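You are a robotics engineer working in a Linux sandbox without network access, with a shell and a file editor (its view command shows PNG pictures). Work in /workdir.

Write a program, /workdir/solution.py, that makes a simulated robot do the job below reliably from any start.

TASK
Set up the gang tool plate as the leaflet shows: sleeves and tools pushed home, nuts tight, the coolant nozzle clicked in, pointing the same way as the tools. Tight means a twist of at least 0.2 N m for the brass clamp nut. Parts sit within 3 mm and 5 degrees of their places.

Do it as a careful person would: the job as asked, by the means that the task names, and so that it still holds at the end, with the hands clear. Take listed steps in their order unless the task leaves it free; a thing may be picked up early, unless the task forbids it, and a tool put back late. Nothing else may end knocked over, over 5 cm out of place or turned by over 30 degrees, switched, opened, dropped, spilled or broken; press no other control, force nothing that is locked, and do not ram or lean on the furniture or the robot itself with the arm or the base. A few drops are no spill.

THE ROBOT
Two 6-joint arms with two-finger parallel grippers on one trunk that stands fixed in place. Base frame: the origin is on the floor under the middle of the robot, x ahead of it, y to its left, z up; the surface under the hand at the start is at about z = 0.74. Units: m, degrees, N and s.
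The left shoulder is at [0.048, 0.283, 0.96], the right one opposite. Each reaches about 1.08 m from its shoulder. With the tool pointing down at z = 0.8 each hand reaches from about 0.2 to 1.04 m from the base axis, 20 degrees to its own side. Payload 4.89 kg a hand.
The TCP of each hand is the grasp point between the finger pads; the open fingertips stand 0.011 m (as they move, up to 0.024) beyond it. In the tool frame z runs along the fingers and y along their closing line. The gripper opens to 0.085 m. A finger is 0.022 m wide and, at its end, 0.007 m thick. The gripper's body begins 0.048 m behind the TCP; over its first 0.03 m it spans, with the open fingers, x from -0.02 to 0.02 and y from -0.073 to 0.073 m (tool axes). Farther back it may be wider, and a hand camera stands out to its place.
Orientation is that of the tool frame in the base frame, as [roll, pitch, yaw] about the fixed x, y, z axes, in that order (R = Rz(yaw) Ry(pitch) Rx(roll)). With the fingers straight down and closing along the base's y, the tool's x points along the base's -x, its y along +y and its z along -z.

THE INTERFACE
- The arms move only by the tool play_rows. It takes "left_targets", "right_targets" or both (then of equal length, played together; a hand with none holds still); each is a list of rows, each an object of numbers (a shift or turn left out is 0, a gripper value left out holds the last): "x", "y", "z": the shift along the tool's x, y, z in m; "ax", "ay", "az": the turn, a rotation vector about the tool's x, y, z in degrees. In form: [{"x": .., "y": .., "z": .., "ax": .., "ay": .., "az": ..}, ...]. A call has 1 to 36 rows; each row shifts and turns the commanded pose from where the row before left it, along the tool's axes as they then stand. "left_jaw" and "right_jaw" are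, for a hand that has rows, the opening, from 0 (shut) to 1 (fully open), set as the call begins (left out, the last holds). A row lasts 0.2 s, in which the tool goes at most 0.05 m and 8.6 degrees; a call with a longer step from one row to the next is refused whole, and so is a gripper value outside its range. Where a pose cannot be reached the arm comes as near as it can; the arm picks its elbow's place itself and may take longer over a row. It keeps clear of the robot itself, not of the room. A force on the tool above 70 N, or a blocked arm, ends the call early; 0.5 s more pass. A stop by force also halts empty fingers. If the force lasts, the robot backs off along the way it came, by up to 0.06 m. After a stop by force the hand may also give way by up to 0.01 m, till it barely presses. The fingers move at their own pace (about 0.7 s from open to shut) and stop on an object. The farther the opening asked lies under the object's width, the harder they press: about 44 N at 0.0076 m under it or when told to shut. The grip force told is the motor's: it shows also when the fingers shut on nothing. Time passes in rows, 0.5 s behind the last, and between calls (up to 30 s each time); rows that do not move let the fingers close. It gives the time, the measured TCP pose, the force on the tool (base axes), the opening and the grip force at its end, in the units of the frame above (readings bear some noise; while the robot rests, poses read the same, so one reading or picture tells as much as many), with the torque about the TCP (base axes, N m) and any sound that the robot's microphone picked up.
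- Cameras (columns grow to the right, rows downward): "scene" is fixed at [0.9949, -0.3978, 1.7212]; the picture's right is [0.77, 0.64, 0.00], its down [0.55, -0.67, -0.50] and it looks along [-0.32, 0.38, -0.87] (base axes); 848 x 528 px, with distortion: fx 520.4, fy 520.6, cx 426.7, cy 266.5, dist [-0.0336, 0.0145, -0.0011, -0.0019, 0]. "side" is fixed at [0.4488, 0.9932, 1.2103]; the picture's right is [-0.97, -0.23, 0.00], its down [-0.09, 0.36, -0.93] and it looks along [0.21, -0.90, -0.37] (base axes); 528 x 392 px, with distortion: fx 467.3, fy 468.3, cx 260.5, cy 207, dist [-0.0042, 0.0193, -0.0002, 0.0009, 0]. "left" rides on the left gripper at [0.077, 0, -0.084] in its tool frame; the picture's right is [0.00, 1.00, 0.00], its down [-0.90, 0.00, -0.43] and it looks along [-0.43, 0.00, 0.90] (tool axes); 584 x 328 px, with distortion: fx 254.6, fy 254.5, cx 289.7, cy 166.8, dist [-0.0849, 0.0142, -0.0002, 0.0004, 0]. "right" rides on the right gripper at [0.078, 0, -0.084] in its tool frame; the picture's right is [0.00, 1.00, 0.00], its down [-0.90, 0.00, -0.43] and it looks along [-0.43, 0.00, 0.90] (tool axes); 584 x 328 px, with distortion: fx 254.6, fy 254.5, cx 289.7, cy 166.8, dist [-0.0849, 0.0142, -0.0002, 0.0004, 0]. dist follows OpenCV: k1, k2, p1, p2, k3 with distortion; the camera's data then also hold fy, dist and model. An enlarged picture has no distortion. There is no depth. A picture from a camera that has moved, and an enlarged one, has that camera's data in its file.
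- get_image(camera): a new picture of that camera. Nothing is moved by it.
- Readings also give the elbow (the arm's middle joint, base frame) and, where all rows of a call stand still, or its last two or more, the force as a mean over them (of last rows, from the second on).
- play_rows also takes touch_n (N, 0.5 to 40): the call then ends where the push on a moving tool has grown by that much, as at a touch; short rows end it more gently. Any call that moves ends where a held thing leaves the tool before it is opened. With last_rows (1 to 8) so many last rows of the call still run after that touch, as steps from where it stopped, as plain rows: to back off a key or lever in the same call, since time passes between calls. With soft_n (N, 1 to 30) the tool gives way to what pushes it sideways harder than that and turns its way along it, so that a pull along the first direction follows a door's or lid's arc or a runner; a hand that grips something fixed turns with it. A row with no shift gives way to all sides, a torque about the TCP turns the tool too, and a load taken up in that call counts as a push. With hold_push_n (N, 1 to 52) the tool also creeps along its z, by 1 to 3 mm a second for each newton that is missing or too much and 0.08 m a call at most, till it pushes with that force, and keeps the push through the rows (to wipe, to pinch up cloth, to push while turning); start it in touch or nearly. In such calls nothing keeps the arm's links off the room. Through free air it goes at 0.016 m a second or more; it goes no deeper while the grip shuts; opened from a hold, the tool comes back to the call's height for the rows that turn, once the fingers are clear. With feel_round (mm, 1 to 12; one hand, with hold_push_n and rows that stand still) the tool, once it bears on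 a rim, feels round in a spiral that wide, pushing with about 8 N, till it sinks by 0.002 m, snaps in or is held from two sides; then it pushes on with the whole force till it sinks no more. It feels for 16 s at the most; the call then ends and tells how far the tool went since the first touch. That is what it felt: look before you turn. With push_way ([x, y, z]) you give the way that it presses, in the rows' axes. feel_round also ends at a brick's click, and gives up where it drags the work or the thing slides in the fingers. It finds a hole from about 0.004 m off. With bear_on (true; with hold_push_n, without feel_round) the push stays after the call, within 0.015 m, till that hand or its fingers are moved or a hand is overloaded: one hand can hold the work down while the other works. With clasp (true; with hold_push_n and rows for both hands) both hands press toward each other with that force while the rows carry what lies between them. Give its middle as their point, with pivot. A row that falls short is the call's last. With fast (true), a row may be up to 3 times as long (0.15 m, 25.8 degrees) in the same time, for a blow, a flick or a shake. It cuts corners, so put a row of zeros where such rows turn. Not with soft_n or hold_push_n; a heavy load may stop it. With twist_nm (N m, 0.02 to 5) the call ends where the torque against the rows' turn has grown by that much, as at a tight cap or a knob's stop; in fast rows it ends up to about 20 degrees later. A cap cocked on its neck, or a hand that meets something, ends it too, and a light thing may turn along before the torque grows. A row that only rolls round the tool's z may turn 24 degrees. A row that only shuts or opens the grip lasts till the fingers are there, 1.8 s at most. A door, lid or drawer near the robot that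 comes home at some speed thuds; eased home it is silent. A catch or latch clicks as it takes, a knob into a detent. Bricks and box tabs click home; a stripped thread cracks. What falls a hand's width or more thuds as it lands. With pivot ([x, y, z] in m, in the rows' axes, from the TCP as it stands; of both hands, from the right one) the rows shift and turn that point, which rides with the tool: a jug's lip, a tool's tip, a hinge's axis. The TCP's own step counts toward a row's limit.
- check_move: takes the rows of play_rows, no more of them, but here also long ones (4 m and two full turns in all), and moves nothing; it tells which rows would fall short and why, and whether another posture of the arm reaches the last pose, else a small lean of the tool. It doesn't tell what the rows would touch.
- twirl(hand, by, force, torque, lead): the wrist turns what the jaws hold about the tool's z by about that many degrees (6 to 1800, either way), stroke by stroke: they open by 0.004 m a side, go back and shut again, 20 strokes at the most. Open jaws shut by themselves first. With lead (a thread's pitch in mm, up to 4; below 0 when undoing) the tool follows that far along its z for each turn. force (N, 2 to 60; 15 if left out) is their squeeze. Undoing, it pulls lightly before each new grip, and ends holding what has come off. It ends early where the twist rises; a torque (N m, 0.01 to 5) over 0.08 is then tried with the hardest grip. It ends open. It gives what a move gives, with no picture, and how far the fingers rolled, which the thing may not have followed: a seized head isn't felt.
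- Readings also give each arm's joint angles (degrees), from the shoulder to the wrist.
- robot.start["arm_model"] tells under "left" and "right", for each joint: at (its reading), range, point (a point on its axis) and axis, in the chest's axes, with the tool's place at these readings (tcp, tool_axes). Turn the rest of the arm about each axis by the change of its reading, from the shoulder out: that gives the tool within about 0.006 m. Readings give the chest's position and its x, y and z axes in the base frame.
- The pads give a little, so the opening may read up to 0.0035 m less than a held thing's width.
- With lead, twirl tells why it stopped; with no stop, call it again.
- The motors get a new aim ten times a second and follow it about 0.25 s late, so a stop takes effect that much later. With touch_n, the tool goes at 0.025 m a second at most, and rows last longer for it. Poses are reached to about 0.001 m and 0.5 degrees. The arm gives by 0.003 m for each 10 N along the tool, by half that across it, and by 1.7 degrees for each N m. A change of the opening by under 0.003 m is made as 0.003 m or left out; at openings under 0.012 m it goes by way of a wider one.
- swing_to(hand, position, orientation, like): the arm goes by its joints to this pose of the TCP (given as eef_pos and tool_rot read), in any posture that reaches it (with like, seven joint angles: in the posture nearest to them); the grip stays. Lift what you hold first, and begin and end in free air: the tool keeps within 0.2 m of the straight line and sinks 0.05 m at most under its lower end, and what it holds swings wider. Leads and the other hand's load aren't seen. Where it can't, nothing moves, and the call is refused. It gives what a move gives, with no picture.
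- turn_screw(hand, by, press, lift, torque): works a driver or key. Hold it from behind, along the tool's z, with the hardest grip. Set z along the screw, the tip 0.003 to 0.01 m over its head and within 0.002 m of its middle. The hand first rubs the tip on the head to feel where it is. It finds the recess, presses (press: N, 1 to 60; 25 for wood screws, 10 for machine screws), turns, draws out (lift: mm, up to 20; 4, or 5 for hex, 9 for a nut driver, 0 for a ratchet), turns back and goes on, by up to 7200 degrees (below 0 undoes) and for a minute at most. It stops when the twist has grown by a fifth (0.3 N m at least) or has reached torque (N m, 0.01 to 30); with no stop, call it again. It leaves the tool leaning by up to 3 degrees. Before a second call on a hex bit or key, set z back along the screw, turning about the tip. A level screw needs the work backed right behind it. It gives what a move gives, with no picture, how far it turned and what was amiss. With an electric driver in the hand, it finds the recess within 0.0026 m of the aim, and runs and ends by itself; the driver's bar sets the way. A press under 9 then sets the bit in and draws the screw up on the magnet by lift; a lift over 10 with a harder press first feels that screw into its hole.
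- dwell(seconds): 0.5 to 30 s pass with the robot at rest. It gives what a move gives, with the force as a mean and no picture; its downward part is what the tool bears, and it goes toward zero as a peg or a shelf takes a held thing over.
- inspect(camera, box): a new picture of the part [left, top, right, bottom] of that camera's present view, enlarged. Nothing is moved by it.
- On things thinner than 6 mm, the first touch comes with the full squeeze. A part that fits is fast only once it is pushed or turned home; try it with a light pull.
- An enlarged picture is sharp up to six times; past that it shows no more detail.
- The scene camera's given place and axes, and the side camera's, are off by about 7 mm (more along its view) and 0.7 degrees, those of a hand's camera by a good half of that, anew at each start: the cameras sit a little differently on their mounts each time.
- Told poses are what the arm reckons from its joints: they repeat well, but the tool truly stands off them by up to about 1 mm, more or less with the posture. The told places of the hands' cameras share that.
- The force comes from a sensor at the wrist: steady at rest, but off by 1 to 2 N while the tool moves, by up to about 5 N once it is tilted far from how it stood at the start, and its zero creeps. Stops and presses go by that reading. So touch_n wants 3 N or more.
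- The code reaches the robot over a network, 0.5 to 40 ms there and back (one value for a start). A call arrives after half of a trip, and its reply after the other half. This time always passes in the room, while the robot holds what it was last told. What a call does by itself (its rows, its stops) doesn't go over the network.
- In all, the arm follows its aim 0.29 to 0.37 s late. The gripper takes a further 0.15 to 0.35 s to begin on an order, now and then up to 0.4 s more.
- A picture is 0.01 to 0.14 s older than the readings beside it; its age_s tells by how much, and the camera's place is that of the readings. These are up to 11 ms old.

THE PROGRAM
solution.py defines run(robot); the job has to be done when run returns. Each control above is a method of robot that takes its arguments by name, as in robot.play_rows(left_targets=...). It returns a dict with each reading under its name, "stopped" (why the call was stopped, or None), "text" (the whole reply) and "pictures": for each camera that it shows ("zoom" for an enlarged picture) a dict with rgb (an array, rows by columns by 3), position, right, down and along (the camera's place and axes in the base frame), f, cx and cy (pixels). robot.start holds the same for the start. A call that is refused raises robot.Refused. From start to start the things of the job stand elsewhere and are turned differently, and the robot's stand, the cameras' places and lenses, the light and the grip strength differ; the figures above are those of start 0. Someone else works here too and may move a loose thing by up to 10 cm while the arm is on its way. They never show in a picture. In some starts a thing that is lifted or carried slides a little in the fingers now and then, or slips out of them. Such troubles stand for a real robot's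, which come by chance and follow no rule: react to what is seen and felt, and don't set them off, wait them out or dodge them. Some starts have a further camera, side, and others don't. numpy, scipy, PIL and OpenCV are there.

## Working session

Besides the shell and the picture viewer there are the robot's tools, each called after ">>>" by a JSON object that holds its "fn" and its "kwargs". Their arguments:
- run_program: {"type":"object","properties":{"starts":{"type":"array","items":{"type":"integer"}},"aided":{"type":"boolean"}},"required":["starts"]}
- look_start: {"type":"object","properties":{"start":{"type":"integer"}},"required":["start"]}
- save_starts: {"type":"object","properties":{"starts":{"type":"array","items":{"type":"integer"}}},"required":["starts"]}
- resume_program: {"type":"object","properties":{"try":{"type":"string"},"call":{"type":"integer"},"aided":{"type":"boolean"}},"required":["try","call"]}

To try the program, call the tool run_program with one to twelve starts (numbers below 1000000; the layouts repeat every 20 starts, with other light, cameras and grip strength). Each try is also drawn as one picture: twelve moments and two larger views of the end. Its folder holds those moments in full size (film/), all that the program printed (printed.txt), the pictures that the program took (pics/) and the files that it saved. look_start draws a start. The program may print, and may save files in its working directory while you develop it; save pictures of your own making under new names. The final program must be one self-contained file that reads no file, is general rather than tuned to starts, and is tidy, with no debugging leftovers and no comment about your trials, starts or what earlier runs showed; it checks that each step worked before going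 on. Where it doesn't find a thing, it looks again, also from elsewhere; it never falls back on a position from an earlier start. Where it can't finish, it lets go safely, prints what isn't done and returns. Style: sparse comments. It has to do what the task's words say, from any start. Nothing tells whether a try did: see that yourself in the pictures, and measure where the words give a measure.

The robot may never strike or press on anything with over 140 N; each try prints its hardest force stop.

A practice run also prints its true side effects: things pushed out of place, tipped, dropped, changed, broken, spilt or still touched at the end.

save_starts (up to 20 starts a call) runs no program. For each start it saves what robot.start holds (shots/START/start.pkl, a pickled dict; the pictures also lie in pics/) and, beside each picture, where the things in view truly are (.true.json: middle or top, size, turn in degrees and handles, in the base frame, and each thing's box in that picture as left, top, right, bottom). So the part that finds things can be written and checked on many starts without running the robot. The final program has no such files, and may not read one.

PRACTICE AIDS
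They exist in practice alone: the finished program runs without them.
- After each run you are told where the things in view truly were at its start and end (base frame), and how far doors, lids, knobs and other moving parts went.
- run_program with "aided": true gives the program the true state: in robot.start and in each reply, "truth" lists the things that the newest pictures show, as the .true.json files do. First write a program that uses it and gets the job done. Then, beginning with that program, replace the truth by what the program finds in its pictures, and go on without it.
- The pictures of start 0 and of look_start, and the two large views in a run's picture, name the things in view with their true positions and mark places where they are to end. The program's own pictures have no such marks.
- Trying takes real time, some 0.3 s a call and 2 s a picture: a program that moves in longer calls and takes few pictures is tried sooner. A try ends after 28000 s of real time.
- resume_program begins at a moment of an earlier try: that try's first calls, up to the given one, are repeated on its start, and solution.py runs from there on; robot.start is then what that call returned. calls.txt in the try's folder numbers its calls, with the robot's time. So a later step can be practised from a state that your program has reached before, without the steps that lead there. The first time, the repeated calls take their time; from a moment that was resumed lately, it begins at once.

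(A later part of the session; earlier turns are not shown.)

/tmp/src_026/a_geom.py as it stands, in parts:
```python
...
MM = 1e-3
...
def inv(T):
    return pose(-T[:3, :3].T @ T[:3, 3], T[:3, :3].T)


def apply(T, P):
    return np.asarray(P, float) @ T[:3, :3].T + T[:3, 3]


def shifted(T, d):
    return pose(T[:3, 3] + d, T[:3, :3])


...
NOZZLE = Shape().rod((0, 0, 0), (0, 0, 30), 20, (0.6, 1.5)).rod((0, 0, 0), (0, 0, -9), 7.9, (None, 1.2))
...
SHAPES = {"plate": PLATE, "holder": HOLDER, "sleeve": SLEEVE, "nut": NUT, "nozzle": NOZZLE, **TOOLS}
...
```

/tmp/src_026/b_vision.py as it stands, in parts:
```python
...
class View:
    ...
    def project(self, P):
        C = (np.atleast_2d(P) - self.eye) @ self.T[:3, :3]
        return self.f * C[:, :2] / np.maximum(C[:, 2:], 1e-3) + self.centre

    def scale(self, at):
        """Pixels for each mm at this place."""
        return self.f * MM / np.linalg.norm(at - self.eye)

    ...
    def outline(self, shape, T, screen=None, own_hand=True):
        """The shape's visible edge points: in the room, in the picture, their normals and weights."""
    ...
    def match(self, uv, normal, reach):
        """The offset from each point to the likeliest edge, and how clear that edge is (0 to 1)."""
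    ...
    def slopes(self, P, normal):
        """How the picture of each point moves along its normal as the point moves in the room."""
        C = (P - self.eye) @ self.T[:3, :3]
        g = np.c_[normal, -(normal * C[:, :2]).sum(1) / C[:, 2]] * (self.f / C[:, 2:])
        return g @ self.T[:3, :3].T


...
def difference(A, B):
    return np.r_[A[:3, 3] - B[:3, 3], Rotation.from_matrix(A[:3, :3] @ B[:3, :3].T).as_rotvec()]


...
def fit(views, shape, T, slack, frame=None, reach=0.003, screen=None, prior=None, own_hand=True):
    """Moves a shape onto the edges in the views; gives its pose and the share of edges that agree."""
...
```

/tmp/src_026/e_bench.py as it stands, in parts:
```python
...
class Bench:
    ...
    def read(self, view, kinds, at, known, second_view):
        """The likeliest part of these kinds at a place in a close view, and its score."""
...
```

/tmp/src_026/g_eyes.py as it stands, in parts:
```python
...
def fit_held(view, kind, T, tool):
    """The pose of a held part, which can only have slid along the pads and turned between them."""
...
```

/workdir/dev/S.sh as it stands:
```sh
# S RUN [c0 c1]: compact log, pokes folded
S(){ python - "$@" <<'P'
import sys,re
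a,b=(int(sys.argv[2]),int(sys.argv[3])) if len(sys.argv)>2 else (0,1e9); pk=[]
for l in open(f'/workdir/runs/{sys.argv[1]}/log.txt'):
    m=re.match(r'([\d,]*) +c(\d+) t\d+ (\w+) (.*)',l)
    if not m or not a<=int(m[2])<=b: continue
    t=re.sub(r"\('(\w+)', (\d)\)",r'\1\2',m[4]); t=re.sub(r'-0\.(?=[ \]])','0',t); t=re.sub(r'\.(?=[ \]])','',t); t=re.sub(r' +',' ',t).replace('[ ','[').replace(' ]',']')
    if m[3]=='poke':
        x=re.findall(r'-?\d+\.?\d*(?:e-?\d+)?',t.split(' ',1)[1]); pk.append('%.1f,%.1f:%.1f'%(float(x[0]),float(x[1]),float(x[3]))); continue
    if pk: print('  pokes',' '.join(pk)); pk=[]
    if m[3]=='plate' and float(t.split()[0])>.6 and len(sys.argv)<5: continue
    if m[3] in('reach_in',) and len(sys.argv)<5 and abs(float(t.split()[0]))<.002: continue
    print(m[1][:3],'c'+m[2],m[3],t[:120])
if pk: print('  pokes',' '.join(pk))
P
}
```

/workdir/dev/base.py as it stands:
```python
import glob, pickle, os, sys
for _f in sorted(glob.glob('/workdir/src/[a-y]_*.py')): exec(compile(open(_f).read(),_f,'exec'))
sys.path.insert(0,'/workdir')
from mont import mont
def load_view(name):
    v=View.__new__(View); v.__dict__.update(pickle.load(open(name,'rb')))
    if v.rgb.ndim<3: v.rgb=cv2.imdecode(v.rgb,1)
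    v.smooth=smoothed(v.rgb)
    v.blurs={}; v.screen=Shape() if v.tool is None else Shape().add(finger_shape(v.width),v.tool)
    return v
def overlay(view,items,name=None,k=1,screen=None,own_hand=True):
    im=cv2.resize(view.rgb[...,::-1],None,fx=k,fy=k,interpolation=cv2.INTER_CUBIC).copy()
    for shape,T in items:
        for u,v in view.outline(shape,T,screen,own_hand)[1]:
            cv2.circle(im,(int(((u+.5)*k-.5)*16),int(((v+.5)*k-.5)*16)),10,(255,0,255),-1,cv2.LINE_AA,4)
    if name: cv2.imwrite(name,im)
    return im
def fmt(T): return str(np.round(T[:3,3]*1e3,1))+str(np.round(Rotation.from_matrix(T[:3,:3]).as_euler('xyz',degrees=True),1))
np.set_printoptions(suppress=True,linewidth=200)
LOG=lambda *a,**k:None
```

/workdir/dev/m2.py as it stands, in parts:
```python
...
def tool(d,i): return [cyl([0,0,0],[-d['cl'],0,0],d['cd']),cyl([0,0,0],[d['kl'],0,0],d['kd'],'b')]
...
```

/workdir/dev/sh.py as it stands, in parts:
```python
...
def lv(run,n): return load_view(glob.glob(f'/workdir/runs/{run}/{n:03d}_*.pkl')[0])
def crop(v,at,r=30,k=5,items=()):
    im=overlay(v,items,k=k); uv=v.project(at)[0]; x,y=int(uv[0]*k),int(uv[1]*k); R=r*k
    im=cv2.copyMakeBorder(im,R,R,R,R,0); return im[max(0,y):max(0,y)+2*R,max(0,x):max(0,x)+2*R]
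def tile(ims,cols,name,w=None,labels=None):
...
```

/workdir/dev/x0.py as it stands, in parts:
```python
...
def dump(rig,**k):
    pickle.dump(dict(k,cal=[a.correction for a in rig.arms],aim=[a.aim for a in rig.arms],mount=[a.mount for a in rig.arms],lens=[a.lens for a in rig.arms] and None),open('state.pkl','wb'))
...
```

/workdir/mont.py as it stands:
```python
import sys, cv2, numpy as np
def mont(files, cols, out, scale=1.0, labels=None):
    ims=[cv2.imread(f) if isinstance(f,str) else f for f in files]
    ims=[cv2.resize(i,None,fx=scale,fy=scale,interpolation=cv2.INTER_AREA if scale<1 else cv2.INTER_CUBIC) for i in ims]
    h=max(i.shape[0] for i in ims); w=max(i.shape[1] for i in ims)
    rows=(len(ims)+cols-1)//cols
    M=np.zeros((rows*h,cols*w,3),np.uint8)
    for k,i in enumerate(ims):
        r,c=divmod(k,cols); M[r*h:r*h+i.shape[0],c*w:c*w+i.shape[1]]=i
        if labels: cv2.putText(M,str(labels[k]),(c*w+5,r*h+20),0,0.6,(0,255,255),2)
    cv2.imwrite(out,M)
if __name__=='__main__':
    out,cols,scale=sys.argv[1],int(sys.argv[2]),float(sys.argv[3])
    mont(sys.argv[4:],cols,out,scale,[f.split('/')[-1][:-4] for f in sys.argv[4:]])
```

```bash
cd /workdir && . dev/S.sh; S 026_start60 730 850 v; echo; S 026_start41 735 830 v;  echo; S 026_start62 790 830 v; echo;  S 026_start79 715 790 v
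```

```text
200 c732 identify ['nozzle'] [0.613 0.404 0.749] nozzle[628.7 341.3 750][-90.7 8 19.1]0.74 0.921
201 c736 near nozzle 0.886 [0.1 0.1 0][0.4 -1.2 -0.2]
 c742 reach_in -0.000181 None
 c743 closed nozzle 0.012 [-0.1 0 -0.2][0 -0.1 0]
 c751 moved nozzle0 a part has been laid somewhere else
 c751 detour roll left [531.2 440.1 762.7][-180 -58 -114.2]
202 c754 identify ['nozzle'] [0.528 0.405 0.749] nozzle[573.8 364.4 750][-89.3 7.2 55.1]0.74 0.909
203 c758 near nozzle 0.779 [-0.1 0.1 0][0.2 0 -0.1]
 c764 reach_in 0.000645 None
 c765 closed nozzle 0.0112 [-0.4 0 1][0 0.2 0]
 c766 rolled None 0.0112 [-0.3 0.5 -1.9]
 c769 moved nozzle0 a part has been laid somewhere else
 c769 pick nozzle0 left 1.67
 c769 trouble nozzle0 no clear way for the left hand
204 c773 gone nozzle [553.9 336.6 750][89.5 9 -125]
205 c776 glance 23.2
206 c777 identify ['nozzle', 'blue'] [0.509 0.377 0.755] nozzle[558.6 351.6 750][-90.7 8 60.9]0.74 0.429
207 c782 glance 19.7
208 c783 identify ['nozzle', 'blue'] [0.514 0.382 0.755] nozzle[557.1 349.5 750][90.1 8 -126.5]0.74 0.497
209 c788 glance 19.7
210 c789 identify ['nozzle', 'blue'] [0.513 0.383 0.755] nozzle[557.5 349.4 756.8][105.7 -33.3 -134.3]0.74A 0.647
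211 c810 survey {} [757.7 12.3 740][0 0 70.2] [894.9 140.7 740][0 0 0.3] [956.5 -791.3 740][0 0 2.3]
223 c812 plate 0.845 [2 0.3 0][0 0 -0.1]
224 c812 measure nozzle0 0.14 0 [0 0 0][0 -0.2 -36.3]
 c812 trouble nozzle0 there is no way to get at a nozzle
225 c841 survey {} [757.7 12 740][0 0 70.2] [895.2 140.4 740][0 0 0.3] [956.2 -790.7 740][0 0 2.3]
237 c843 plate 0.828 [2 0.3 0][0 0 -0.1]
238 c843 measure nozzle0 0.15 0 [0 0 1][-0.2 0 -36.6]
 c843 trouble nozzle0 there is no way to get at a nozzle
239 c847 plate 0.838 [0.2 0.1 0][0 0 0]
240 c847 measure nozzle0 0.1 0 [0 0 1.5][0.1 0 -30.3]
 c847 trouble nozzle0 there is no way to get at a nozzle

202 c736 near nozzle 0.846 [0.3 -0.4 0][-0.1 -0.6 0]
 c742 reach_in 0.000132 None
 c743 closed nozzle 0.0195 [0 0 0][0 0.4 0]
203 c747 held nozzle 0.867 [0.1 0.1 -0.1][0 0 0]
 c752 moved nozzle0 a part has been laid somewhere else
 c752 pick nozzle0 left 1.4
204 c754 identify ['nozzle'] [0.775 0.283 0.749] nozzle[736.6 335.4 750][90.2 8 30.4]0.74 0.931
205 c758 near nozzle 0.901 [-0.3 -0.2 0][0 0 -0.2]
 c761 reach_in 0.000191 None
 c762 closed nozzle 0.0195 [-0.2 0 0.5][0 -0.3 0]
206 c766 held nozzle 0.888 [3.3 -0.1 -0.8][0.3 10.9 0.5]
207 c766 plate 0.721 [0.3 -0.3 0][0 0 -0.1]
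 c766 trouble nozzle0 the nozzle can't be seated as it is held
208 c768 held nozzle 0.893 [-0.1 0.2 0][0.1 0 -0.1]
209 c775 plate 0.762 [-0.1 1 0][0 0 0.2]
210 c775 measure nozzle0 0.206 0 [0 0 0][0.7 0.1 14.1]
 c775 pick nozzle0 right 1.99
211 c778 identify ['nozzle'] [0.562 -0.029 0.749] nozzle[498.9 -35.8 750][90.2 8 88.4]0.74 0.936
212 c782 near nozzle 0.858 [0.5 0.1 0][0 0.2 -0.4]
 c788 reach_in 0.000134 None
 c789 closed nozzle 0.0195 [0.1 0 0.2][0 0.3 0]
213 c793 held nozzle 0.875 [-0.2 -0.1 2.4][0.2 5.4 0.3]
214 c793 plate 0.665 [0.4 -1.2 0][0 0 -0.2]
  pokes -0.0,-0.0:0.4 0.0,-0.0:0.4 -0.1,0.8:0.4 -0.2,0.8:0.4 0.9,0.6:0.2 0.9,0.6:0.3 -1.1,-0.6:0.5 -1.1,-0.7:0.4 0.6,-0.5:0.3 0.7,-0.5:0.3 -1.1,-0.1:0.2 -1.1,0.0:0.2 -0.1,-1.8:0.5 -0.1,-1.7:0.5

225 c790 plate 0.655 [-0.1 0 0][0 0 0]
226 c790 measure sleeve1 0.911 0.908 [0 0 -1][-0.2 0 0]
227 c790 measure yellow1 0.677 0.96 [0 0.2 -1.2][-0.7 -0.1 0]
228 c790 measure nut1 0.93 0.873 [0.1 0 -0.2][0 0 0]
229 c792 plate 0.696 [-0.2 -0.1 0][0 0 0.1]
230 c792 measure sleeve2 0.886 0.926 [0 -0.1 -1][0 0 0]
231 c792 measure blue2 0.555 0.971 [0 0.1 0.3][0.2 0 0]
232 c792 measure nut2 0.923 0.885 [0 0 0.2][0 0 0]
233 c794 plate 0.757 [-0.2 0.1 0][0 0 0]
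234 c794 measure sleeve3 0.952 0.952 [0 0 -0.9][0 0 0]
235 c794 measure green3 0.752 0.961 [0 0 0.3][0.2 -0.1 0]
236 c794 measure nut3 0.973 0.866 [0 0 0.1][0 0 0]
 c794 pick nozzle0 left 1.34
237 c796 identify ['nozzle'] [0.784 0.443 0.749] nozzle[779.4 508.1 750][90.4 8 -2.4]0.74 0.758
238 c800 near nozzle 0.812 [0 -0.1 0][0.3 0 -0.2]
 c805 reach_in 4.67e-05 None
 c806 closed nozzle 0.0195 [-0.5 0 0.5][0 0 0]
239 c810 held nozzle 0.834 [3.5 0 -3.9][0.2 8.9 0.3]
240 c810 plate 0.75 [0.1 -0.1 0][0 0 0]
 c810 trouble nozzle0 the nozzle can't be seated as it is held
241 c812 held nozzle 0.933 [-3.2 0.1 2.6][-0.1 -6.6 0]
242 c821 identify ['nozzle', 'blue'] [0.632 0.404 0.755] nozzle[572.3 400.4 750][90.4 8.2 85.5]0.74 0.895

180 c716 plate 0.632 [-0.3 -0.3 0][0 0 -0.1]
181 c716 measure nut3 0.908 0.79 [-0.1 0 1.7][0.1 0 0]
182 c718 plate 0.69 [-0.3 0.3 0][0 0 -0.4]
183 c718 measure sleeve0 0.819 0.965 [0 0.1 -0.3][-0.1 0 0]
184 c718 measure red0 0.561 0.968 [0.1 0.1 -0.7][-0.3 -0.2 0]
185 c718 measure nut0 0.928 0.931 [0 0 0.7][0 0 0]
186 c720 plate 0.707 [0.6 -0.2 0][0 0 0.4]
187 c720 measure sleeve1 0.934 0.997 [0 0.1 -0.5][0.1 0 0]
188 c720 measure yellow1 0.557 0.984 [0 0.1 -0.7][-0.4 -0.1 0]
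189 c720 measure nut1 0.903 0.892 [-0.1 0 0.9][0 0 0]
190 c722 plate 0.726 [-0.2 -0.1 0][0 0 0]
191 c722 measure sleeve2 0.896 0.931 [0 -0.1 -0.5][0 -0.1 0]
192 c722 measure blue2 0.653 0.973 [0.1 0.2 0.4][0 -0.1 0]
193 c722 measure nut2 0.934 0.889 [0 0 1.2][0 0 0]
194 c724 plate 0.722 [0.2 -0.1 0][0 0 0]
195 c724 measure sleeve3 0.945 0.938 [0 0.1 -0.6][0.1 -0.1 0]
196 c724 measure green3 0.855 1 [0.1 0 0.5][-0.1 0 0]
197 c724 measure nut3 0.882 0.799 [-0.1 0.1 0.7][0 -0.1 0]
 c724 detour nozzle right [711.8 108.1 767.5][-180 0 -103.6] [751 144.4 767.3][-179.7 -0.5 -30]
198 c726 identify ['nozzle'] [0.716 0.155 0.75] nozzle[710.2 91.8 750][89.5 7.8 165.8]0.74 0.845
199 c730 near nozzle 0.747 [0 0.2 0][0.3 -0.1 0.1]
 c736 reach_in 3.36e-05 None
 c737 closed nozzle 0.0195 [0.2 0 0][0 0 0]
200 c741 held nozzle 0.779 [0.1 0.1 -0.2][0 -0.1 0.1]
 c746 moved nozzle0 a part has been laid somewhere else
 c746 pick nozzle0 right 1.55
201 c748 identify ['nozzle'] [0.707 0.162 0.749] nozzle[765.7 134.6 750][90.3 8 -119.9]0.74 0.897
202 c752 near nozzle 0.895 [-0.4 0 0][0.1 0.2 -0.6]
 c756 reach_in 0.000767 None
 c757 closed nozzle 0.02 [-0.3 0 1.2][0 -0.1 0]
203 c761 held nozzle 0.824 [-0.4 0.1 3.9][-0.6 3.7 -0.8]
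204 c761 plate 0.647 [0.6 -0.1 0][0 0 -0.1]
 c761 trouble nozzle0 the nozzle can't be seated as it is held
205 c763 held nozzle 0.86 [0 -0.1 0][0.1 0 -0.1]
206 c771 plate 0.72 [-0.4 0.5 0][0 0 0.2]
207 c771 measure nozzle0 0.248 0 [0 0 8.4][0.9 0.5 14.6]
 c771 pick nozzle0 right 1.74
208 c773 identify ['nozzle'] [0.657 -0.212 0.749] nozzle[631.6 -270.6 750][90.4 8 148.8]0.74 0.808
209 c777 near nozzle 0.92 [-0.3 0.2 0][-0.2 0.1 0.3]
 c783 reach_in 0.000557 None
 c784 closed nozzle 0.0195 [0.2 0 1.5][0 -0.1 0]
210 c788 held nozzle 0.706 [-0.1 0 -0.1][0 0 0]
211 c788 plate 0.644 [0.3 -0.4 0][0 0 -0.2]
```

```bash
cd /workdir && cat dev/u6.py dev/sh.py; python dev/u6.py 026 41:206,41:213,62:239,62:241,79:203,79:205 3 1700
```

```text
exec(open('/workdir/dev/sh.py').read())
ims=[];lab=[]
for spec in sys.argv[2].split(','):
    st,n=map(int,spec.split(':')); v=lv(f'{sys.argv[1]}_start{st}',n); a=v.extra['args']; sc=v.extra['scene']
    b=Bench(); b.plate=sc['plate']; b.mounted=sc['mounted']; items=[]; screen=None
    if 'T' in v.extra:
        if isinstance(a[0],tuple): items=[(SHAPES[a[0][0]],v.extra['T'])]; screen=Shape().add(b.assembly(a[0]),b.plate,edges=False)
        elif isinstance(a[0],str): items=[(SHAPES[a[0]],v.extra['T'])]
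        else: items=[(b.assembly(),v.extra['T'])]
    elif len(a)>2 and a[2]: items=[(SHAPES[a[2][0]],a[2][1])]
    ims.append(overlay(v,items,screen=screen)); lab.append(spec)
tile(ims,int(sys.argv[3]) if len(sys.argv)>3 else 3,'v/a.png',labels=lab,w=int(sys.argv[4]) if len(sys.argv)>4 else 1400)
exec(open('/workdir/dev/base.py').read())
def lv(run,n): return load_view(glob.glob(f'/workdir/runs/{run}/{n:03d}_*.pkl')[0])
def crop(v,at,r=30,k=5,items=()):
    im=overlay(v,items,k=k); uv=v.project(at)[0]; x,y=int(uv[0]*k),int(uv[1]*k); R=r*k
    im=cv2.copyMakeBorder(im,R,R,R,R,0); return im[max(0,y):max(0,y)+2*R,max(0,x):max(0,x)+2*R]
def tile(ims,cols,name,w=None,labels=None):
    H=max(i.shape[0] for i in ims); W=max(i.shape[1] for i in ims); out=[]
    for j,i in enumerate(ims):
        i=cv2.copyMakeBorder(i,0,H-i.shape[0],0,W-i.shape[1],0).copy()
        if labels: cv2.putText(i,str(labels[j]),(4,16),0,0.55,(0,255,255),2)
        out.append(i)
    while len(out)%cols: out.append(np.zeros_like(out[0]))
    im=np.vstack([np.hstack(out[i:i+cols]) for i in range(0,len(out),cols)])
    if w: im=cv2.resize(im,(w,int(im.shape[0]*w/im.shape[1])),interpolation=cv2.INTER_AREA)
    cv2.imwrite(name,im)
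def hsv(v):
    rgb=v.smooth+1; ratio = rgb / rgb[..., 1:2]
    green = (ratio[..., 0] < 0.94) & (ratio[..., 0] > 0.68) & (abs(ratio[..., 2] - 0.9) < 0.1) & (rgb[..., 1] > 70)
    table = np.median(rgb[green], axis=0) if green.mean() > 0.03 else np.array([108.0, 128.0, 114.0])
    return cv2.cvtColor((rgb * (np.array([0.84, 1.0, 0.89]) / table)).astype(np.float32),cv2.COLOR_RGB2HSV)
```

View /workdir/v/a.png

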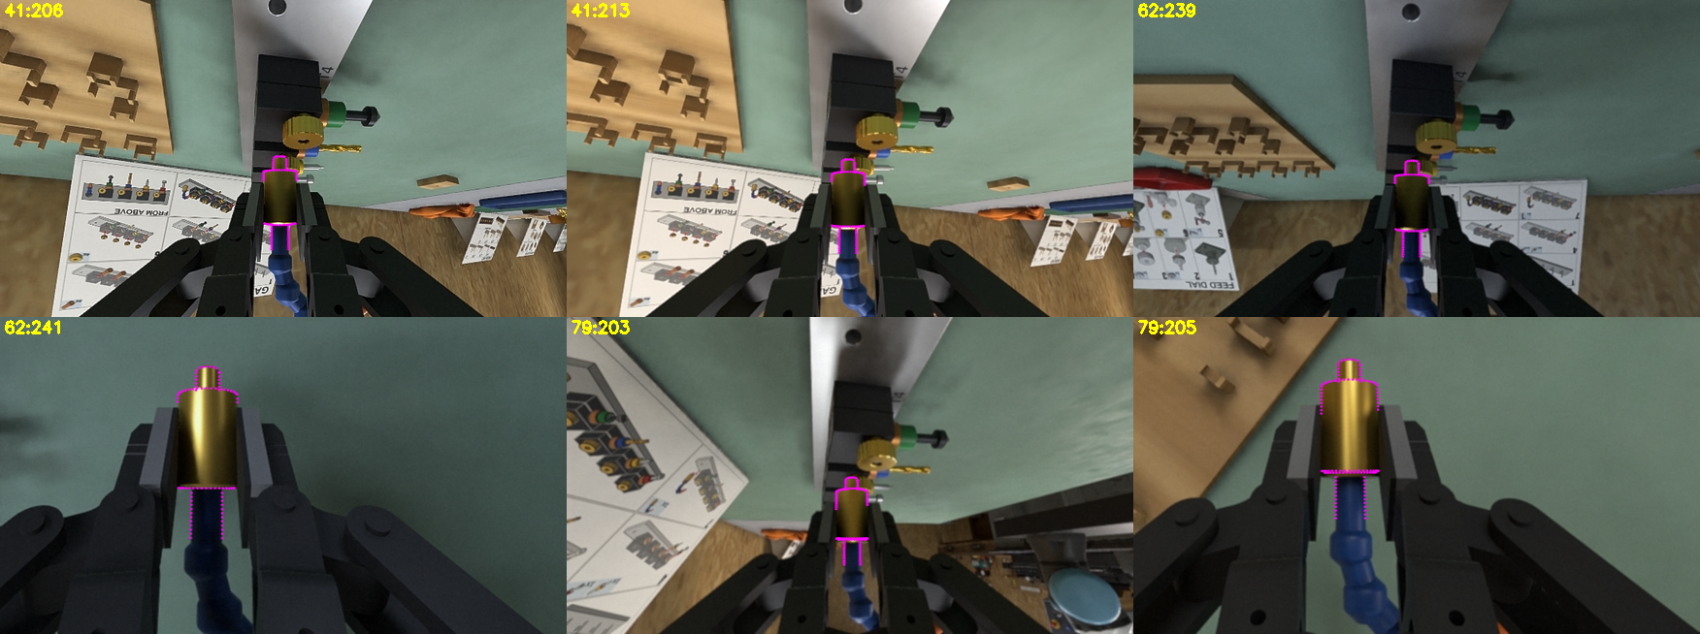

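```bash
cd /workdir && cat > dev/noz2.py <<'E'
import glob,re,sys
num=lambda t:[float(x) for x in re.findall(r'-?\d+\.?\d*(?:e-?\d+)?',t)]
for run in sys.argv[1:]:
  for f in sorted(glob.glob(f'/workdir/runs/{run}_*/log.txt')):
    L=open(f).read().split('\n'); out=[]; pk=[]
    def flush():
        if pk: out.append('   %d pokes first %.1f last %s'%(len(pk),pk[0][3],pk[-1][:2]+pk[-1][3:5])); pk.clear()
    for i,l in enumerate(L):
        if ' held nozzle' in l and ' plate ' in L[i+1]:
            flush(); x=num(l.split('held nozzle')[1]); out.append('\n %s:%s s%.2f x%.1f z%.1f tilt%.1f'%(f.split('start')[1][:2],l[:3],x[0],x[1],x[3],x[5]))
        elif "poke ('nozzle'" in l: pk.append(num(l.split(', 0)')[1]))
        elif "trouble ('nozzle'" in l: flush(); out.append(' T:'+l.split(', 0)')[1][11:34]) if len(out)<12 else 0
    flush(); print(''.join(out),end='')
E
python dev/noz2.py 025 026
```

```text
 42:203 s0.80 x-0.4 z-0.4 tilt0.0   3 pokes first 0.8 last [-0.312, -0.732, 8.05, 24.0]
 43:212 s0.83 x0.2 z0.2 tilt-0.0   3 pokes first 1.0 last [-0.109, -0.294, 5.01, 24.0]
 46:214 s0.92 x-0.0 z-0.1 tilt-0.1   3 pokes first 0.5 last [0.063, -0.727, 5.94, 24.0]
 48:203 s0.80 x-0.2 z-0.2 tilt0.0   3 pokes first 1.9 last [0.531, -1.012, 9.49, 24.0]
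 50:257 s0.70 x0.1 z0.1 tilt0.0   3 pokes first -0.0 last [0.276, 0.277, 8.48, 24.0]
 52:201 s0.90 x0.3 z0.4 tilt0.0   3 pokes first 2.1 last [-0.013, -0.563, 9.13, 24.0]
 53:241 s0.74 x-0.3 z-0.2 tilt0.0   3 pokes first 1.6 last [-0.276, -0.32, 5.53, 24.0]
 54:263 s0.85 x0.2 z0.2 tilt-0.0   3 pokes first 1.5 last [0.266, 0.281, 5.82, 24.0]
 55:222 s0.69 x-0.2 z-0.2 tilt-0.1   3 pokes first 2.5 last [0.205, -0.089, 9.08, 24.0] T: has slipped out of the
 57:256 s0.67 x0.0 z0.0 tilt-0.0   3 pokes first 0.3 last [0.349, 0.164, 8.72, 24.0]
 41:206 s0.89 x3.3 z-0.8 tilt10.9 T: can't be seated as it 
 41:208 s0.89 x-0.1 z0.0 tilt-0.0
 41:213 s0.88 x-0.2 z2.4 tilt5.4   16 pokes first 0.4 last [-0.019, -0.707, 0.222, 14.0]
 41:215 s0.81 x0.2 z0.2 tilt0.0   3 pokes first 2.1 last [0.056, -2.497, 6.25, 24.0]
 56:209 s0.66 x0.3 z0.4 tilt-0.0   3 pokes first 3.3 last [0.258, -0.373, 8.07, 24.0] T: isn't home T:ay for the left hand T:o way to get at a nozzl T:o way to get at a nozzl T:o way to get at a nozzl T:o way to get at a nozzl T:o way to get at a nozzl T:o way to get at a nozzl T:o way to get at a nozzl T:o way to get at a nozzl
 62:239 s0.83 x3.5 z-3.9 tilt8.9 T: can't be seated as it 
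 62:259 s0.74 x-0.1 z-0.0 tilt0.0   4 pokes first 0.2 last [-0.011, -0.986, 8.62, 36.0]
 65:201 s0.66 x0.2 z0.1 tilt-0.0   3 pokes first 0.9 last [0.048, 0.25, 5.23, 24.0]
 67:209 s0.76 x0.1 z0.0 tilt-0.0   3 pokes first 1.1 last [-0.375, -0.511, 8.86, 24.0]
 71:205 s0.66 x0.0 z0.1 tilt0.0   3 pokes first 1.6 last [-0.075, -0.303, 8.38, 24.0]
 74:225 s0.82 x-0.3 z-0.3 tilt-0.0   3 pokes first 1.0 last [-0.414, 0.376, 8.59, 24.0]
 78:199 s0.90 x-2.1 z3.5 tilt0.3   16 pokes first 1.3 last [1.564, -0.407, 1.11, 14.0]
 78:201 s0.90 x-0.3 z-0.2 tilt0.1   16 pokes first 0.9 last [-0.683, 1.543, 0.969, 14.0]
 78:203 s0.89 x0.0 z0.1 tilt0.1   16 pokes first 1.1 last [-0.838, -0.894, 0.899, 14.0]
 78:205 s0.88 x-0.1 z-0.1 tilt0.1   16 pokes first 1.0 last [0.69, -1.672, 0.685, 14.0] T: doesn't go in
 78:207 s0.89 x-0.1 z-0.2 tilt0.1
 78:212 s0.91 x-1.6 z3.9 tilt0.9   16 pokes first 1.1 last [0.573, 0.354, 1.06, 14.0]
 78:214 s0.90 x-0.2 z-0.1 tilt-0.0   17 pokes first 0.7 last [0.139, -3.385, 6.34, 24.0]
 79:203 s0.82 x-0.4 z3.9 tilt3.7 T: can't be seated as it 
 79:205 s0.86 x-0.0 z-0.0 tilt0.0
 79:210 s0.71 x-0.1 z-0.1 tilt0.0   3 pokes first -0.6 last [-0.776, -0.576, 7.95, 24.0]
```

```bash
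cd /workdir && cat > /tmp/t.py <<'E'
import glob,re,collections,numpy as np
num=lambda t:[float(x) for x in re.findall(r'-?\d+\.?\d*(?:e-?\d+)?',t)]
S=collections.defaultdict(list)
for f in sorted(glob.glob('/workdir/runs/02[1-6]_*/log.txt')):
    L=open(f).read().split('\n')
    for i,l in enumerate(L):
        m=re.search(r' held (\w+) (.*)',l)
        if m:
            x=num(m[2]); S[m[1]].append(x[0])
            if max(abs(x[1]),abs(x[3]))>1.5 or abs(x[5])>1.5:
                n=0
                while i+1+n<len(L) and re.search(' (poke|plate) ',L[i+1+n]): n+=1
                print(f[14:25],l[:3],m[1],x[0],x[1],x[3],x[5],'pokes',n-1,re.sub(r' +',' ',L[i+n][L[i+n].find('['):])[:28] if n>1 else '')
for k,v in S.items(): print(k,len(v),np.percentile(v,[0,5,25,50]).round(2))
E
python /tmp/t.py; cat dev/held.py
```

```text
021_start24 059 sleeve 0.876 -0.3 3.9 0.0 pokes -1 
021_start24 104 sleeve 0.855 0.0 3.5 -0.1 pokes -1 
021_start25 102 blue 0.646 -1.3 1.7 -1.5 pokes 1 [ 0.872 0.401 -0. ] 11.4 4 [
021_start29 057 sleeve 0.969 0.1 2.8 0.4 pokes -1 
021_start29 070 sleeve 0.854 -0.1 2.0 -0.1 pokes -1 
021_start29 154 nut 0.935 -1.3 3.7 -0.7 pokes 2 [0.1 0.4 0. ][0. 0. 0.]
021_start31 059 sleeve 0.951 -1.1 0.7 4.4 pokes 5 [-0.797 0.74 -0. ] 9.18 4 [-
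021_start31 189 nozzle 0.925 1.5 7.2 6.6 pokes 11 [ 0.489 -0.279 0. ] 1.63 5 [
021_start39 125 nut 0.445 1.3 10.2 22.9 pokes 0 
021_start39 127 nut 0.595 3.8 -7.7 36.9 pokes 0 
025_start41 054 holder 0.813 -0.1 2.3 0.7 pokes 1 [0.078 0.374 0. ] 5.73 8 [-0
025_start43 053 holder 0.832 0.4 2.2 0.9 pokes 1 [-0.024 0.476 0. ] 5.33 8 [ 
025_start43 072 sleeve 0.867 0.1 2.4 0.2 pokes -1 
025_start43 079 sleeve 0.85 -0.3 2.7 0.0 pokes -1 
025_start46 061 sleeve 0.88 -0.5 2.8 0.2 pokes -1 
025_start50 135 blue 0.687 -2.7 2.4 -2.1 pokes 8 [ 1.927 0.284 -0. ] 11.1 7 [
025_start52 100 blue 0.713 -0.6 1.0 -1.7 pokes -1 
025_start53 080 sleeve 0.869 -0.4 3.4 0.1 pokes -1 
025_start54 066 sleeve 0.846 -1.1 0.6 -37.1 pokes -1 
025_start56 059 sleeve 0.839 -0.7 3.4 0.0 pokes -1 
025_start56 073 sleeve 0.871 -0.8 1.6 3.3 pokes 3 [ 0.059 0.151 -0. ] 11.4 7 [
025_start57 121 red 0.743 1.7 0.2 -1.8 pokes 8 [ 0.249 -0.465 -0. ] -1.64 4
026_start41 206 nozzle 0.888 3.3 -0.8 10.9 pokes 0 
026_start41 213 nozzle 0.875 -0.2 2.4 5.4 pokes 16 [-0.019 -0.707 0. ] 0.222 14
026_start56 041 holder 0.874 -2.1 3.1 4.0 pokes 1 [ 0.357 -0.607 0. ] 6.53 8 [
026_start56 064 sleeve 0.854 -0.3 4.6 -0.0 pokes -1 
026_start56 078 sleeve 0.822 -0.8 2.9 -0.0 pokes -1 
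026_start56 085 sleeve 0.844 -0.9 3.1 0.0 pokes -1 
026_start56 086 sleeve 0.813 -2.0 0.5 1.2 pokes 1 [ 0.614 0.362 -0. ] 10.8 4 [
026_start62 079 sleeve 0.795 -0.0 2.9 0.1 pokes -1 
026_start62 087 sleeve 0.943 -1.4 0.8 7.0 pokes 3 [ 0.578 0.018 -0. ] 9.09 4 [
026_start62 239 nozzle 0.834 3.5 -3.9 8.9 pokes 0 
026_start62 241 nozzle 0.933 -3.2 2.6 -6.6 pokes -1 
026_start64 071 sleeve 0.86 -0.1 3.5 0.2 pokes -1 
026_start64 072 sleeve 0.8 -1.1 -0.4 5.2 pokes 2 [-0.31 0.258 -0. ] 11.5 7 [ 
026_start64 086 sleeve 0.905 -0.8 0.5 3.5 pokes 1 [-0.343 0.527 -0. ] 9.61 4 [
026_start65 040 holder 0.933 0.4 3.8 2.8 pokes 1 [ 0.511 -0.261 0. ] 5.88 8 [
026_start65 046 holder 0.793 0.1 2.9 1.7 pokes 1 [-0.101 0.008 0. ] 5.8 8 [-0
026_start65 065 sleeve 0.934 -0.8 5.1 -0.0 pokes -1 
026_start65 072 sleeve 0.952 -1.2 4.8 -0.3 pokes -1 
026_start65 073 sleeve 0.904 -0.5 1.1 5.3 pokes 1 [ 0.093 0.439 -0. ] 9.35 4 [
026_start65 080 sleeve 0.913 -0.2 0.5 4.1 pokes 1 [-0.181 0.463 -0. ] 9.09 4 [
026_start65 168 nut 0.924 -0.4 3.9 -2.3 pokes -1 
026_start67 038 holder 0.929 -0.7 3.3 -1.3 pokes 2 [ 0.382 -0.126 0. ] 5.62 8 [
026_start67 044 holder 0.755 -0.6 4.7 -3.0 pokes 1 [ 0.025 -0.248 0. ] 6.43 8 [
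026_start67 057 sleeve 0.974 -0.9 0.5 5.3 pokes 2 [ 0.566 -0.055 -0. ] 11.5 4 
026_start69 035 holder 0.896 -0.7 3.9 -0.4 pokes 1 [0.033 0.405 0. ] 5.89 8 [-0
026_start69 068 sleeve 0.857 -0.6 1.6 1.0 pokes 5 [ 0.839 0.042 -0. ] 10.2 7 [
026_start74 061 sleeve 0.848 0.2 3.4 4.7 pokes -1 
026_start78 199 nozzle 0.9 -2.1 3.5 0.3 pokes 16 [ 1.564 -0.407 0. ] 1.11 14 
026_start78 212 nozzle 0.91 -1.6 3.9 0.9 pokes 16 [0.573 0.354 0. ] 1.06 14 [-
026_start79 203 nozzle 0.824 -0.4 3.9 3.7 pokes 0 
holder 132 [0.6  0.71 0.79 0.85]
sleeve 254 [0.51 0.67 0.8  0.85]
red 59 [0.52 0.61 0.68 0.72]
yellow 61 [0.27 0.49 0.73 0.79]
blue 58 [0.48 0.53 0.64 0.67]
green 56 [0.49 0.61 0.72 0.75]
nut 122 [0.44 0.74 0.86 0.89]
nozzle 64 [0.66 0.67 0.75 0.82]
exec(open('/workdir/dev/sh.py').read())
import re
def cands(view,kind,T,tool):
    shape, frame = SHAPES[kind], tool[:3, :3]
    if kind != "holder": frame = np.stack([T[:3, 2], tool[:3, 1], np.cross(T[:3, 2], tool[:3, 1])], 1)
    roll = 3 if kind == "nozzle" else 0.05
    return fit([view], shape, T, (0.7, 0.2, 0.3, roll, 0.4, 0.3), frame, 0.0015)
D=collections.defaultdict(list)
for f in sorted(glob.glob(f'/workdir/runs/{sys.argv[1]}*/*_held.pkl')):
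    v=load_view(f); k,T=v.extra['scene']['held'][0]; st=cands(v,k,T,v.tool); d=difference(inv(v.tool)@st[0],inv(v.tool)@T)
    D[k if k not in TOOLS else 'tool'].append([st[1],*d[:3]*1e3,np.degrees(d[4])])
    if st[1]<0.8:
        T2,s=fit_held(v,k,T,v.tool); d2=difference(inv(v.tool)@T2,inv(v.tool)@T)
        if s!=st[1] or s<.55: print(f[14:-9],k,'steady %.2f'%st[1],(d[:3]*1e3).round(1),'-> %.2f'%s,(d2[:3]*1e3).round(1),np.degrees(d2[4]).round(1))
for k,v in D.items():
    v=np.array(v); print(k,len(v),'score',np.percentile(v[:,0],[5,25,50,90]).round(2),'mean',v[:,1:].mean(0).round(2),'sd',v[:,1:].std(0).round(2))
```

```bash
cd /workdir && cat > /tmp/t.py <<'E'
exec(open('/workdir/dev/sh.py').read())
ims=[];lab=[]
for spec in '026:41:206 026:62:239 026:78:199 026:79:203 026:65:201 025:46:214'.split():
    r,st,n=spec.split(':'); v=lv(f'{r}_start{st}',int(n)); k,T=v.extra['scene']['held'][0]; tool=v.tool
    frame = np.stack([T[:3, 2], tool[:3, 1], np.cross(T[:3, 2], tool[:3, 1])], 1)
    S,s=fit([v], NOZZLE, T, (0.7, 0.2, 0.3, 3, 0.4, 0.3), frame, 0.0015)
    print(spec,s,(difference(inv(tool)@S,inv(tool)@T)[:3]*1e3).round(1),v.scale(T[:3,3]))
    ims.append(crop(v,apply(T,(0,0,.018)),65,4,[(NOZZLE,S)])[:,120:400]); lab.append(spec)
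tile(ims,6,'v/a.png',labels=lab)
E
python /tmp/t.py; cat dev/base.py
```

```text
026:41:206 0.5377828582409757 [-0. -0.  0.] 1.6794108305535067
026:62:239 0.6590330732760885 [-0.1 -0.  -0.1] 1.6689673994556824
026:78:199 0.650389531073108 [-0.2 -0.  -0.2] 1.7600207041801836
026:79:203 0.4976410850412516 [0.3 0.  0.2] 1.6106990120253046
026:65:201 0.6607073310464366 [0.2 0.  0.1] 1.5548384719072237
025:46:214 0.9180624398181154 [-0.  -0.  -0.1] 1.639133392503004
import glob, pickle, os, sys
for _f in sorted(glob.glob('/workdir/src/[a-y]_*.py')): exec(compile(open(_f).read(),_f,'exec'))
sys.path.insert(0,'/workdir')
from mont import mont
def load_view(name):
    v=View.__new__(View); v.__dict__.update(pickle.load(open(name,'rb')))
    if v.rgb.ndim<3: v.rgb=cv2.imdecode(v.rgb,1)
    v.smooth=smoothed(v.rgb)
    v.blurs={}; v.screen=Shape() if v.tool is None else Shape().add(finger_shape(v.width),v.tool)
    return v
def overlay(view,items,name=None,k=1,screen=None,own_hand=True):
    im=cv2.resize(view.rgb[...,::-1],None,fx=k,fy=k,interpolation=cv2.INTER_CUBIC).copy()
    for shape,T in items:
        for u,v in view.outline(shape,T,screen,own_hand)[1]:
            cv2.circle(im,(int(((u+.5)*k-.5)*16),int(((v+.5)*k-.5)*16)),10,(255,0,255),-1,cv2.LINE_AA,4)
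    if name: cv2.imwrite(name,im)
    return im
def fmt(T): return str(np.round(T[:3,3]*1e3,1))+str(np.round(Rotation.from_matrix(T[:3,:3]).as_euler('xyz',degrees=True),1))
np.set_printoptions(suppress=True,linewidth=200)
LOG=lambda *a,**k:None
```

View /workdir/v/a.png

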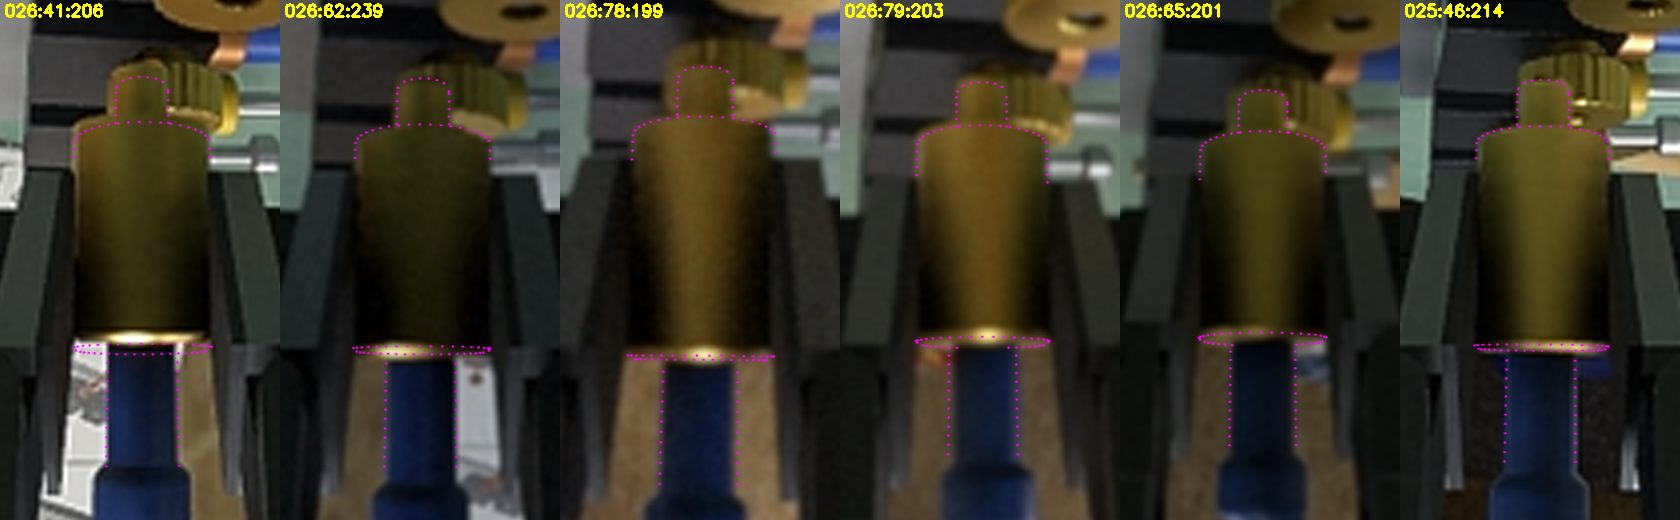

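```bash
cd /workdir && cat > /tmp/t.py <<'E'
exec(open('/workdir/dev/sh.py').read())
R=collections.defaultdict(list); names=[]
for f in sorted(glob.glob('/workdir/runs/02[1-6]_*/log.txt')):
    for l in open(f):
        if ' held nozzle' in l or ' near nozzle' in l: names.append((glob.glob(f[:-7]+l[:3]+'_*.pkl')[0],'held' in l))
pickle.dump(names,open('/tmp/noz.pkl','wb'))
for f,held in names:
    v=load_view(f)
    if held:
        k,T=v.extra['scene']['held'][0]; tool=v.tool
        frame = np.stack([T[:3, 2], tool[:3, 1], np.cross(T[:3, 2], tool[:3, 1])], 1)
        S,s=fit([v], NOZZLE, T, (1.5, 0.2, 0.05, 3, 0.1, 0.3), frame, 0.0015)
    else: S=v.extra['T']
    P,uv,n,w=v.outline(NOZZLE,S); off,cl=v.match(uv,n,3.0); Q=apply(inv(S),P)/MM; g=v.slopes(P,n)@S[:3,:3]; r=np.hypot(Q[:,0],Q[:,1])
    rad=(g[:,:2]*Q[:,:2]).sum(1)/r; ax=g[:,2]; sc=v.scale(S[:3,3])/MM
    for name,m,d in (('peg r',(Q[:,2]<-1)&(Q[:,2]>-7.6),rad),('body r',(Q[:,2]>1.4)&(Q[:,2]<27),rad),('neck r',(Q[:,2]>31)&(Q[:,2]<46),rad),('peg end',(Q[:,2]<-7.7),ax),('low rim',abs(Q[:,2])<.9,ax),('top rim',(abs(Q[:,2]-29.5)<.8),ax)):
        m=m&(abs(d)>.7*sc)&(cl>.5)
        if m.sum()>2: R[held,name].append((np.mean if d is rad else np.median)(off[m]/d[m])/MM)
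for k,x in R.items(): print(k,len(x),np.percentile(x,[10,50,90]).round(2))
E
python /tmp/t.py
```

```text
(False, 'peg r') 59 [-0.2  -0.02  0.08]
(False, 'body r') 60 [-0.22 -0.11 -0.01]
(False, 'neck r') 60 [-0.22 -0.11  0.06]
(False, 'peg end') 59 [-0.42 -0.1   0.01]
(False, 'low rim') 59 [-0.04  0.01  0.07]
(False, 'top rim') 55 [-0.27  0.03  0.4 ]
(True, 'peg r') 60 [-0.12  0.12  0.56]
(True, 'body r') 59 [-0.44  0.04  0.24]
(True, 'neck r') 64 [-0.31 -0.15  0.06]
(True, 'peg end') 58 [-0.48 -0.04  0.22]
(True, 'low rim') 60 [-0.2  -0.    0.21]
(True, 'top rim') 59 [-0.33  0.01  0.37]
```

```bash
cd /workdir && cat > /tmp/t.py <<'E'
exec(open('/workdir/dev/sh.py').read())
for f in sorted(glob.glob('/workdir/runs/02[1-6]*/*_held.pkl')):
    v=load_view(f); k,T=v.extra['scene']['held'][0]; tool=v.tool; shape=SHAPES[k]; frame=tool[:3,:3]
    if k != "holder" and abs(T[:3, 2] @ tool[:3, 1]) < 0.5: frame = np.stack([T[:3, 2], tool[:3, 1], np.cross(T[:3, 2], tool[:3, 1])], 1)
    roll = 3 if k == "nozzle" else 0.05
    st = fit([v], shape, T, (0.7, 0.2, 0.3, roll, 0.4, 0.3), frame, 0.0015)
    if st[1]>.66: continue
    sl=fit_held(v,k,T,tool)
    if sl[1]==st[1]: continue
    P,uv,n,w=v.outline(shape,sl[0]); 
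    def vis(A): 
        d=abs(((v.project(apply(A@inv(sl[0]),P))-uv)*n).sum(1))/v.scale(T[:3,3]); return np.percentile(d,90)
    cr=max((fit([v], shape, shifted(T,d*frame[:,0]), (2, 0.2, 0.3, roll, 0.4, 0.3), frame, 0.0015) for d in np.arange(-0.006,0.0061,0.001)),key=lambda f:f[1])
    d=difference(inv(tool)@sl[0],inv(tool)@T)
    print(f[14:-9].replace('_start',':'),k[:4],'%.2f %.2f %.2f'%(st[1],cr[1],sl[1]),'vis %.1f %.1f'%(vis(st[0]),vis(cr[0])),'d %.1f %.1f %.1f'%(d[0]*1e3,d[2]*1e3,np.degrees(d[4])))
E
python /tmp/t.py | sort -k2,2 | column -c 200
```

```text
bash: column: command not found
```

```bash
cd /workdir && python /tmp/t.py | sort -k2,2 | cut -c2-
```

```text
21:25/102 blue 0.50 0.47 0.65 vis 0.7 0.7 d -1.3 1.7 -1.5
25:50/135 blue 0.54 0.58 0.69 vis 0.4 0.4 d -2.7 2.4 -2.1
25:52/100 blue 0.56 0.55 0.71 vis 0.5 0.5 d -0.6 1.0 -1.7
25:41/054 hold 0.58 0.58 0.81 vis 1.7 1.7 d -0.1 2.3 0.7
25:43/053 hold 0.50 0.53 0.83 vis 1.9 1.8 d 0.4 2.2 0.9
26:56/041 hold 0.24 0.38 0.87 vis 3.8 2.6 d -2.1 3.1 4.0
26:65/040 hold 0.21 0.42 0.93 vis 3.4 5.0 d 0.4 3.8 2.8
26:65/046 hold 0.43 0.48 0.79 vis 2.2 2.0 d 0.1 2.9 1.7
26:67/038 hold 0.32 0.56 0.93 vis 3.5 2.5 d -0.7 3.3 -1.3
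26:67/044 hold 0.18 0.44 0.75 vis 6.6 3.5 d -0.6 4.7 -3.0
26:69/035 hold 0.16 0.33 0.90 vis 3.7 2.8 d -0.7 3.9 -0.4
21:31/189 nozz 0.40 0.91 0.93 vis 6.2 1.7 d 1.5 7.2 6.6
21:38/214 nozz 0.60 0.60 0.82 vis 0.5 0.5 d -0.4 1.1 0.9
26:41/206 nozz 0.54 0.82 0.89 vis 1.8 1.1 d 3.3 -0.8 10.9
26:41/213 nozz 0.64 0.64 0.87 vis 1.0 1.0 d -0.2 2.4 5.4
26:62/239 nozz 0.66 0.76 0.83 vis 1.3 1.4 d 3.5 -3.9 8.9
26:62/241 nozz 0.61 0.61 0.93 vis 1.0 1.0 d -3.2 2.6 -6.6
26:78/199 nozz 0.65 0.67 0.90 vis 1.4 1.7 d -2.1 3.5 0.3
26:78/212 nozz 0.65 0.65 0.91 vis 1.6 1.6 d -1.6 3.9 0.9
26:79/203 nozz 0.50 0.64 0.82 vis 2.3 1.2 d -0.4 3.9 3.7
21:29/154 nut 0.63 0.89 0.93 vis 0.7 0.2 d -1.3 3.7 -0.7
21:39/125 nut 0.20 0.30 0.44 vis 6.4 4.0 d 1.3 10.2 22.9
21:39/127 nut 0.27 0.30 0.59 vis 10.5 8.1 d 3.8 -7.7 36.9
26:65/168 nut 0.09 0.84 0.92 vis 3.1 0.3 d -0.4 3.9 -2.3
25:57/121 red 0.59 0.74 0.74 vis 1.9 0.2 d 1.7 0.2 -1.8
21:24/059 slee 0.17 0.50 0.88 vis 2.7 0.9 d -0.3 3.9 0.0
21:24/104 slee 0.21 0.55 0.85 vis 2.7 0.7 d 0.0 3.5 -0.1
21:25/059 slee 0.62 0.62 0.78 vis 0.5 0.5 d -1.0 0.8 0.3
21:29/057 slee 0.32 0.64 0.97 vis 1.7 0.8 d 0.1 2.8 0.4
21:29/070 slee 0.55 0.64 0.85 vis 0.4 0.3 d -0.1 2.0 -0.1
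21:31/059 slee 0.60 0.64 0.95 vis 1.1 0.8 d -1.1 0.7 4.4
25:43/072 slee 0.35 0.62 0.87 vis 0.7 0.4 d 0.1 2.4 0.2
25:43/073 slee 0.64 0.77 0.89 vis 0.4 0.4 d -1.2 -0.5 0.8
25:43/079 slee 0.61 0.59 0.85 vis 0.6 0.5 d -0.3 2.7 0.0
25:46/061 slee 0.52 0.54 0.88 vis 0.5 0.5 d -0.5 2.8 0.2
25:53/080 slee 0.34 0.49 0.87 vis 1.1 0.7 d -0.4 3.4 0.1
25:54/066 slee 0.26 0.32 0.85 vis 7.6 5.9 d -1.1 0.6 -37.1
25:56/059 slee 0.39 0.49 0.84 vis 1.0 0.7 d -0.7 3.4 0.0
25:56/073 slee 0.62 0.64 0.87 vis 0.5 0.8 d -0.8 1.6 3.3
26:56/064 slee 0.16 0.46 0.85 vis 3.3 0.9 d -0.3 4.6 -0.0
26:56/078 slee 0.49 0.50 0.82 vis 0.6 0.5 d -0.8 2.9 -0.0
26:56/079 slee 0.66 0.66 0.87 vis 0.4 0.4 d -0.6 1.0 0.9
26:56/085 slee 0.50 0.50 0.84 vis 0.6 0.6 d -0.9 3.1 0.0
26:56/086 slee 0.41 0.68 0.81 vis 0.9 0.3 d -2.0 0.5 1.2
26:62/079 slee 0.39 0.56 0.80 vis 0.9 0.5 d -0.0 2.9 0.1
26:62/087 slee 0.36 0.51 0.94 vis 2.1 1.3 d -1.4 0.8 7.0
26:64/071 slee 0.18 0.49 0.86 vis 2.0 0.6 d -0.1 3.5 0.2
26:64/072 slee 0.27 0.66 0.80 vis 2.0 1.1 d -1.1 -0.4 5.2
26:64/086 slee 0.64 0.70 0.91 vis 0.9 0.7 d -0.8 0.5 3.5
26:65/065 slee 0.16 0.51 0.93 vis 2.9 0.9 d -0.8 5.1 -0.0
26:65/072 slee 0.17 0.55 0.95 vis 2.3 0.7 d -1.2 4.8 -0.3
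26:65/073 slee 0.56 0.57 0.90 vis 0.9 0.9 d -0.5 1.1 5.3
26:65/080 slee 0.62 0.62 0.91 vis 0.8 0.8 d -0.2 0.5 4.1
26:67/057 slee 0.45 0.66 0.97 vis 1.6 1.0 d -0.9 0.5 5.3
26:69/068 slee 0.65 0.66 0.86 vis 0.3 0.4 d -0.6 1.6 1.0
26:74/061 slee 0.25 0.51 0.85 vis 1.4 1.2 d 0.2 3.4 4.7
21:20/094 yell 0.50 0.49 0.75 vis 0.4 0.4 d -0.2 0.6 -0.8
```

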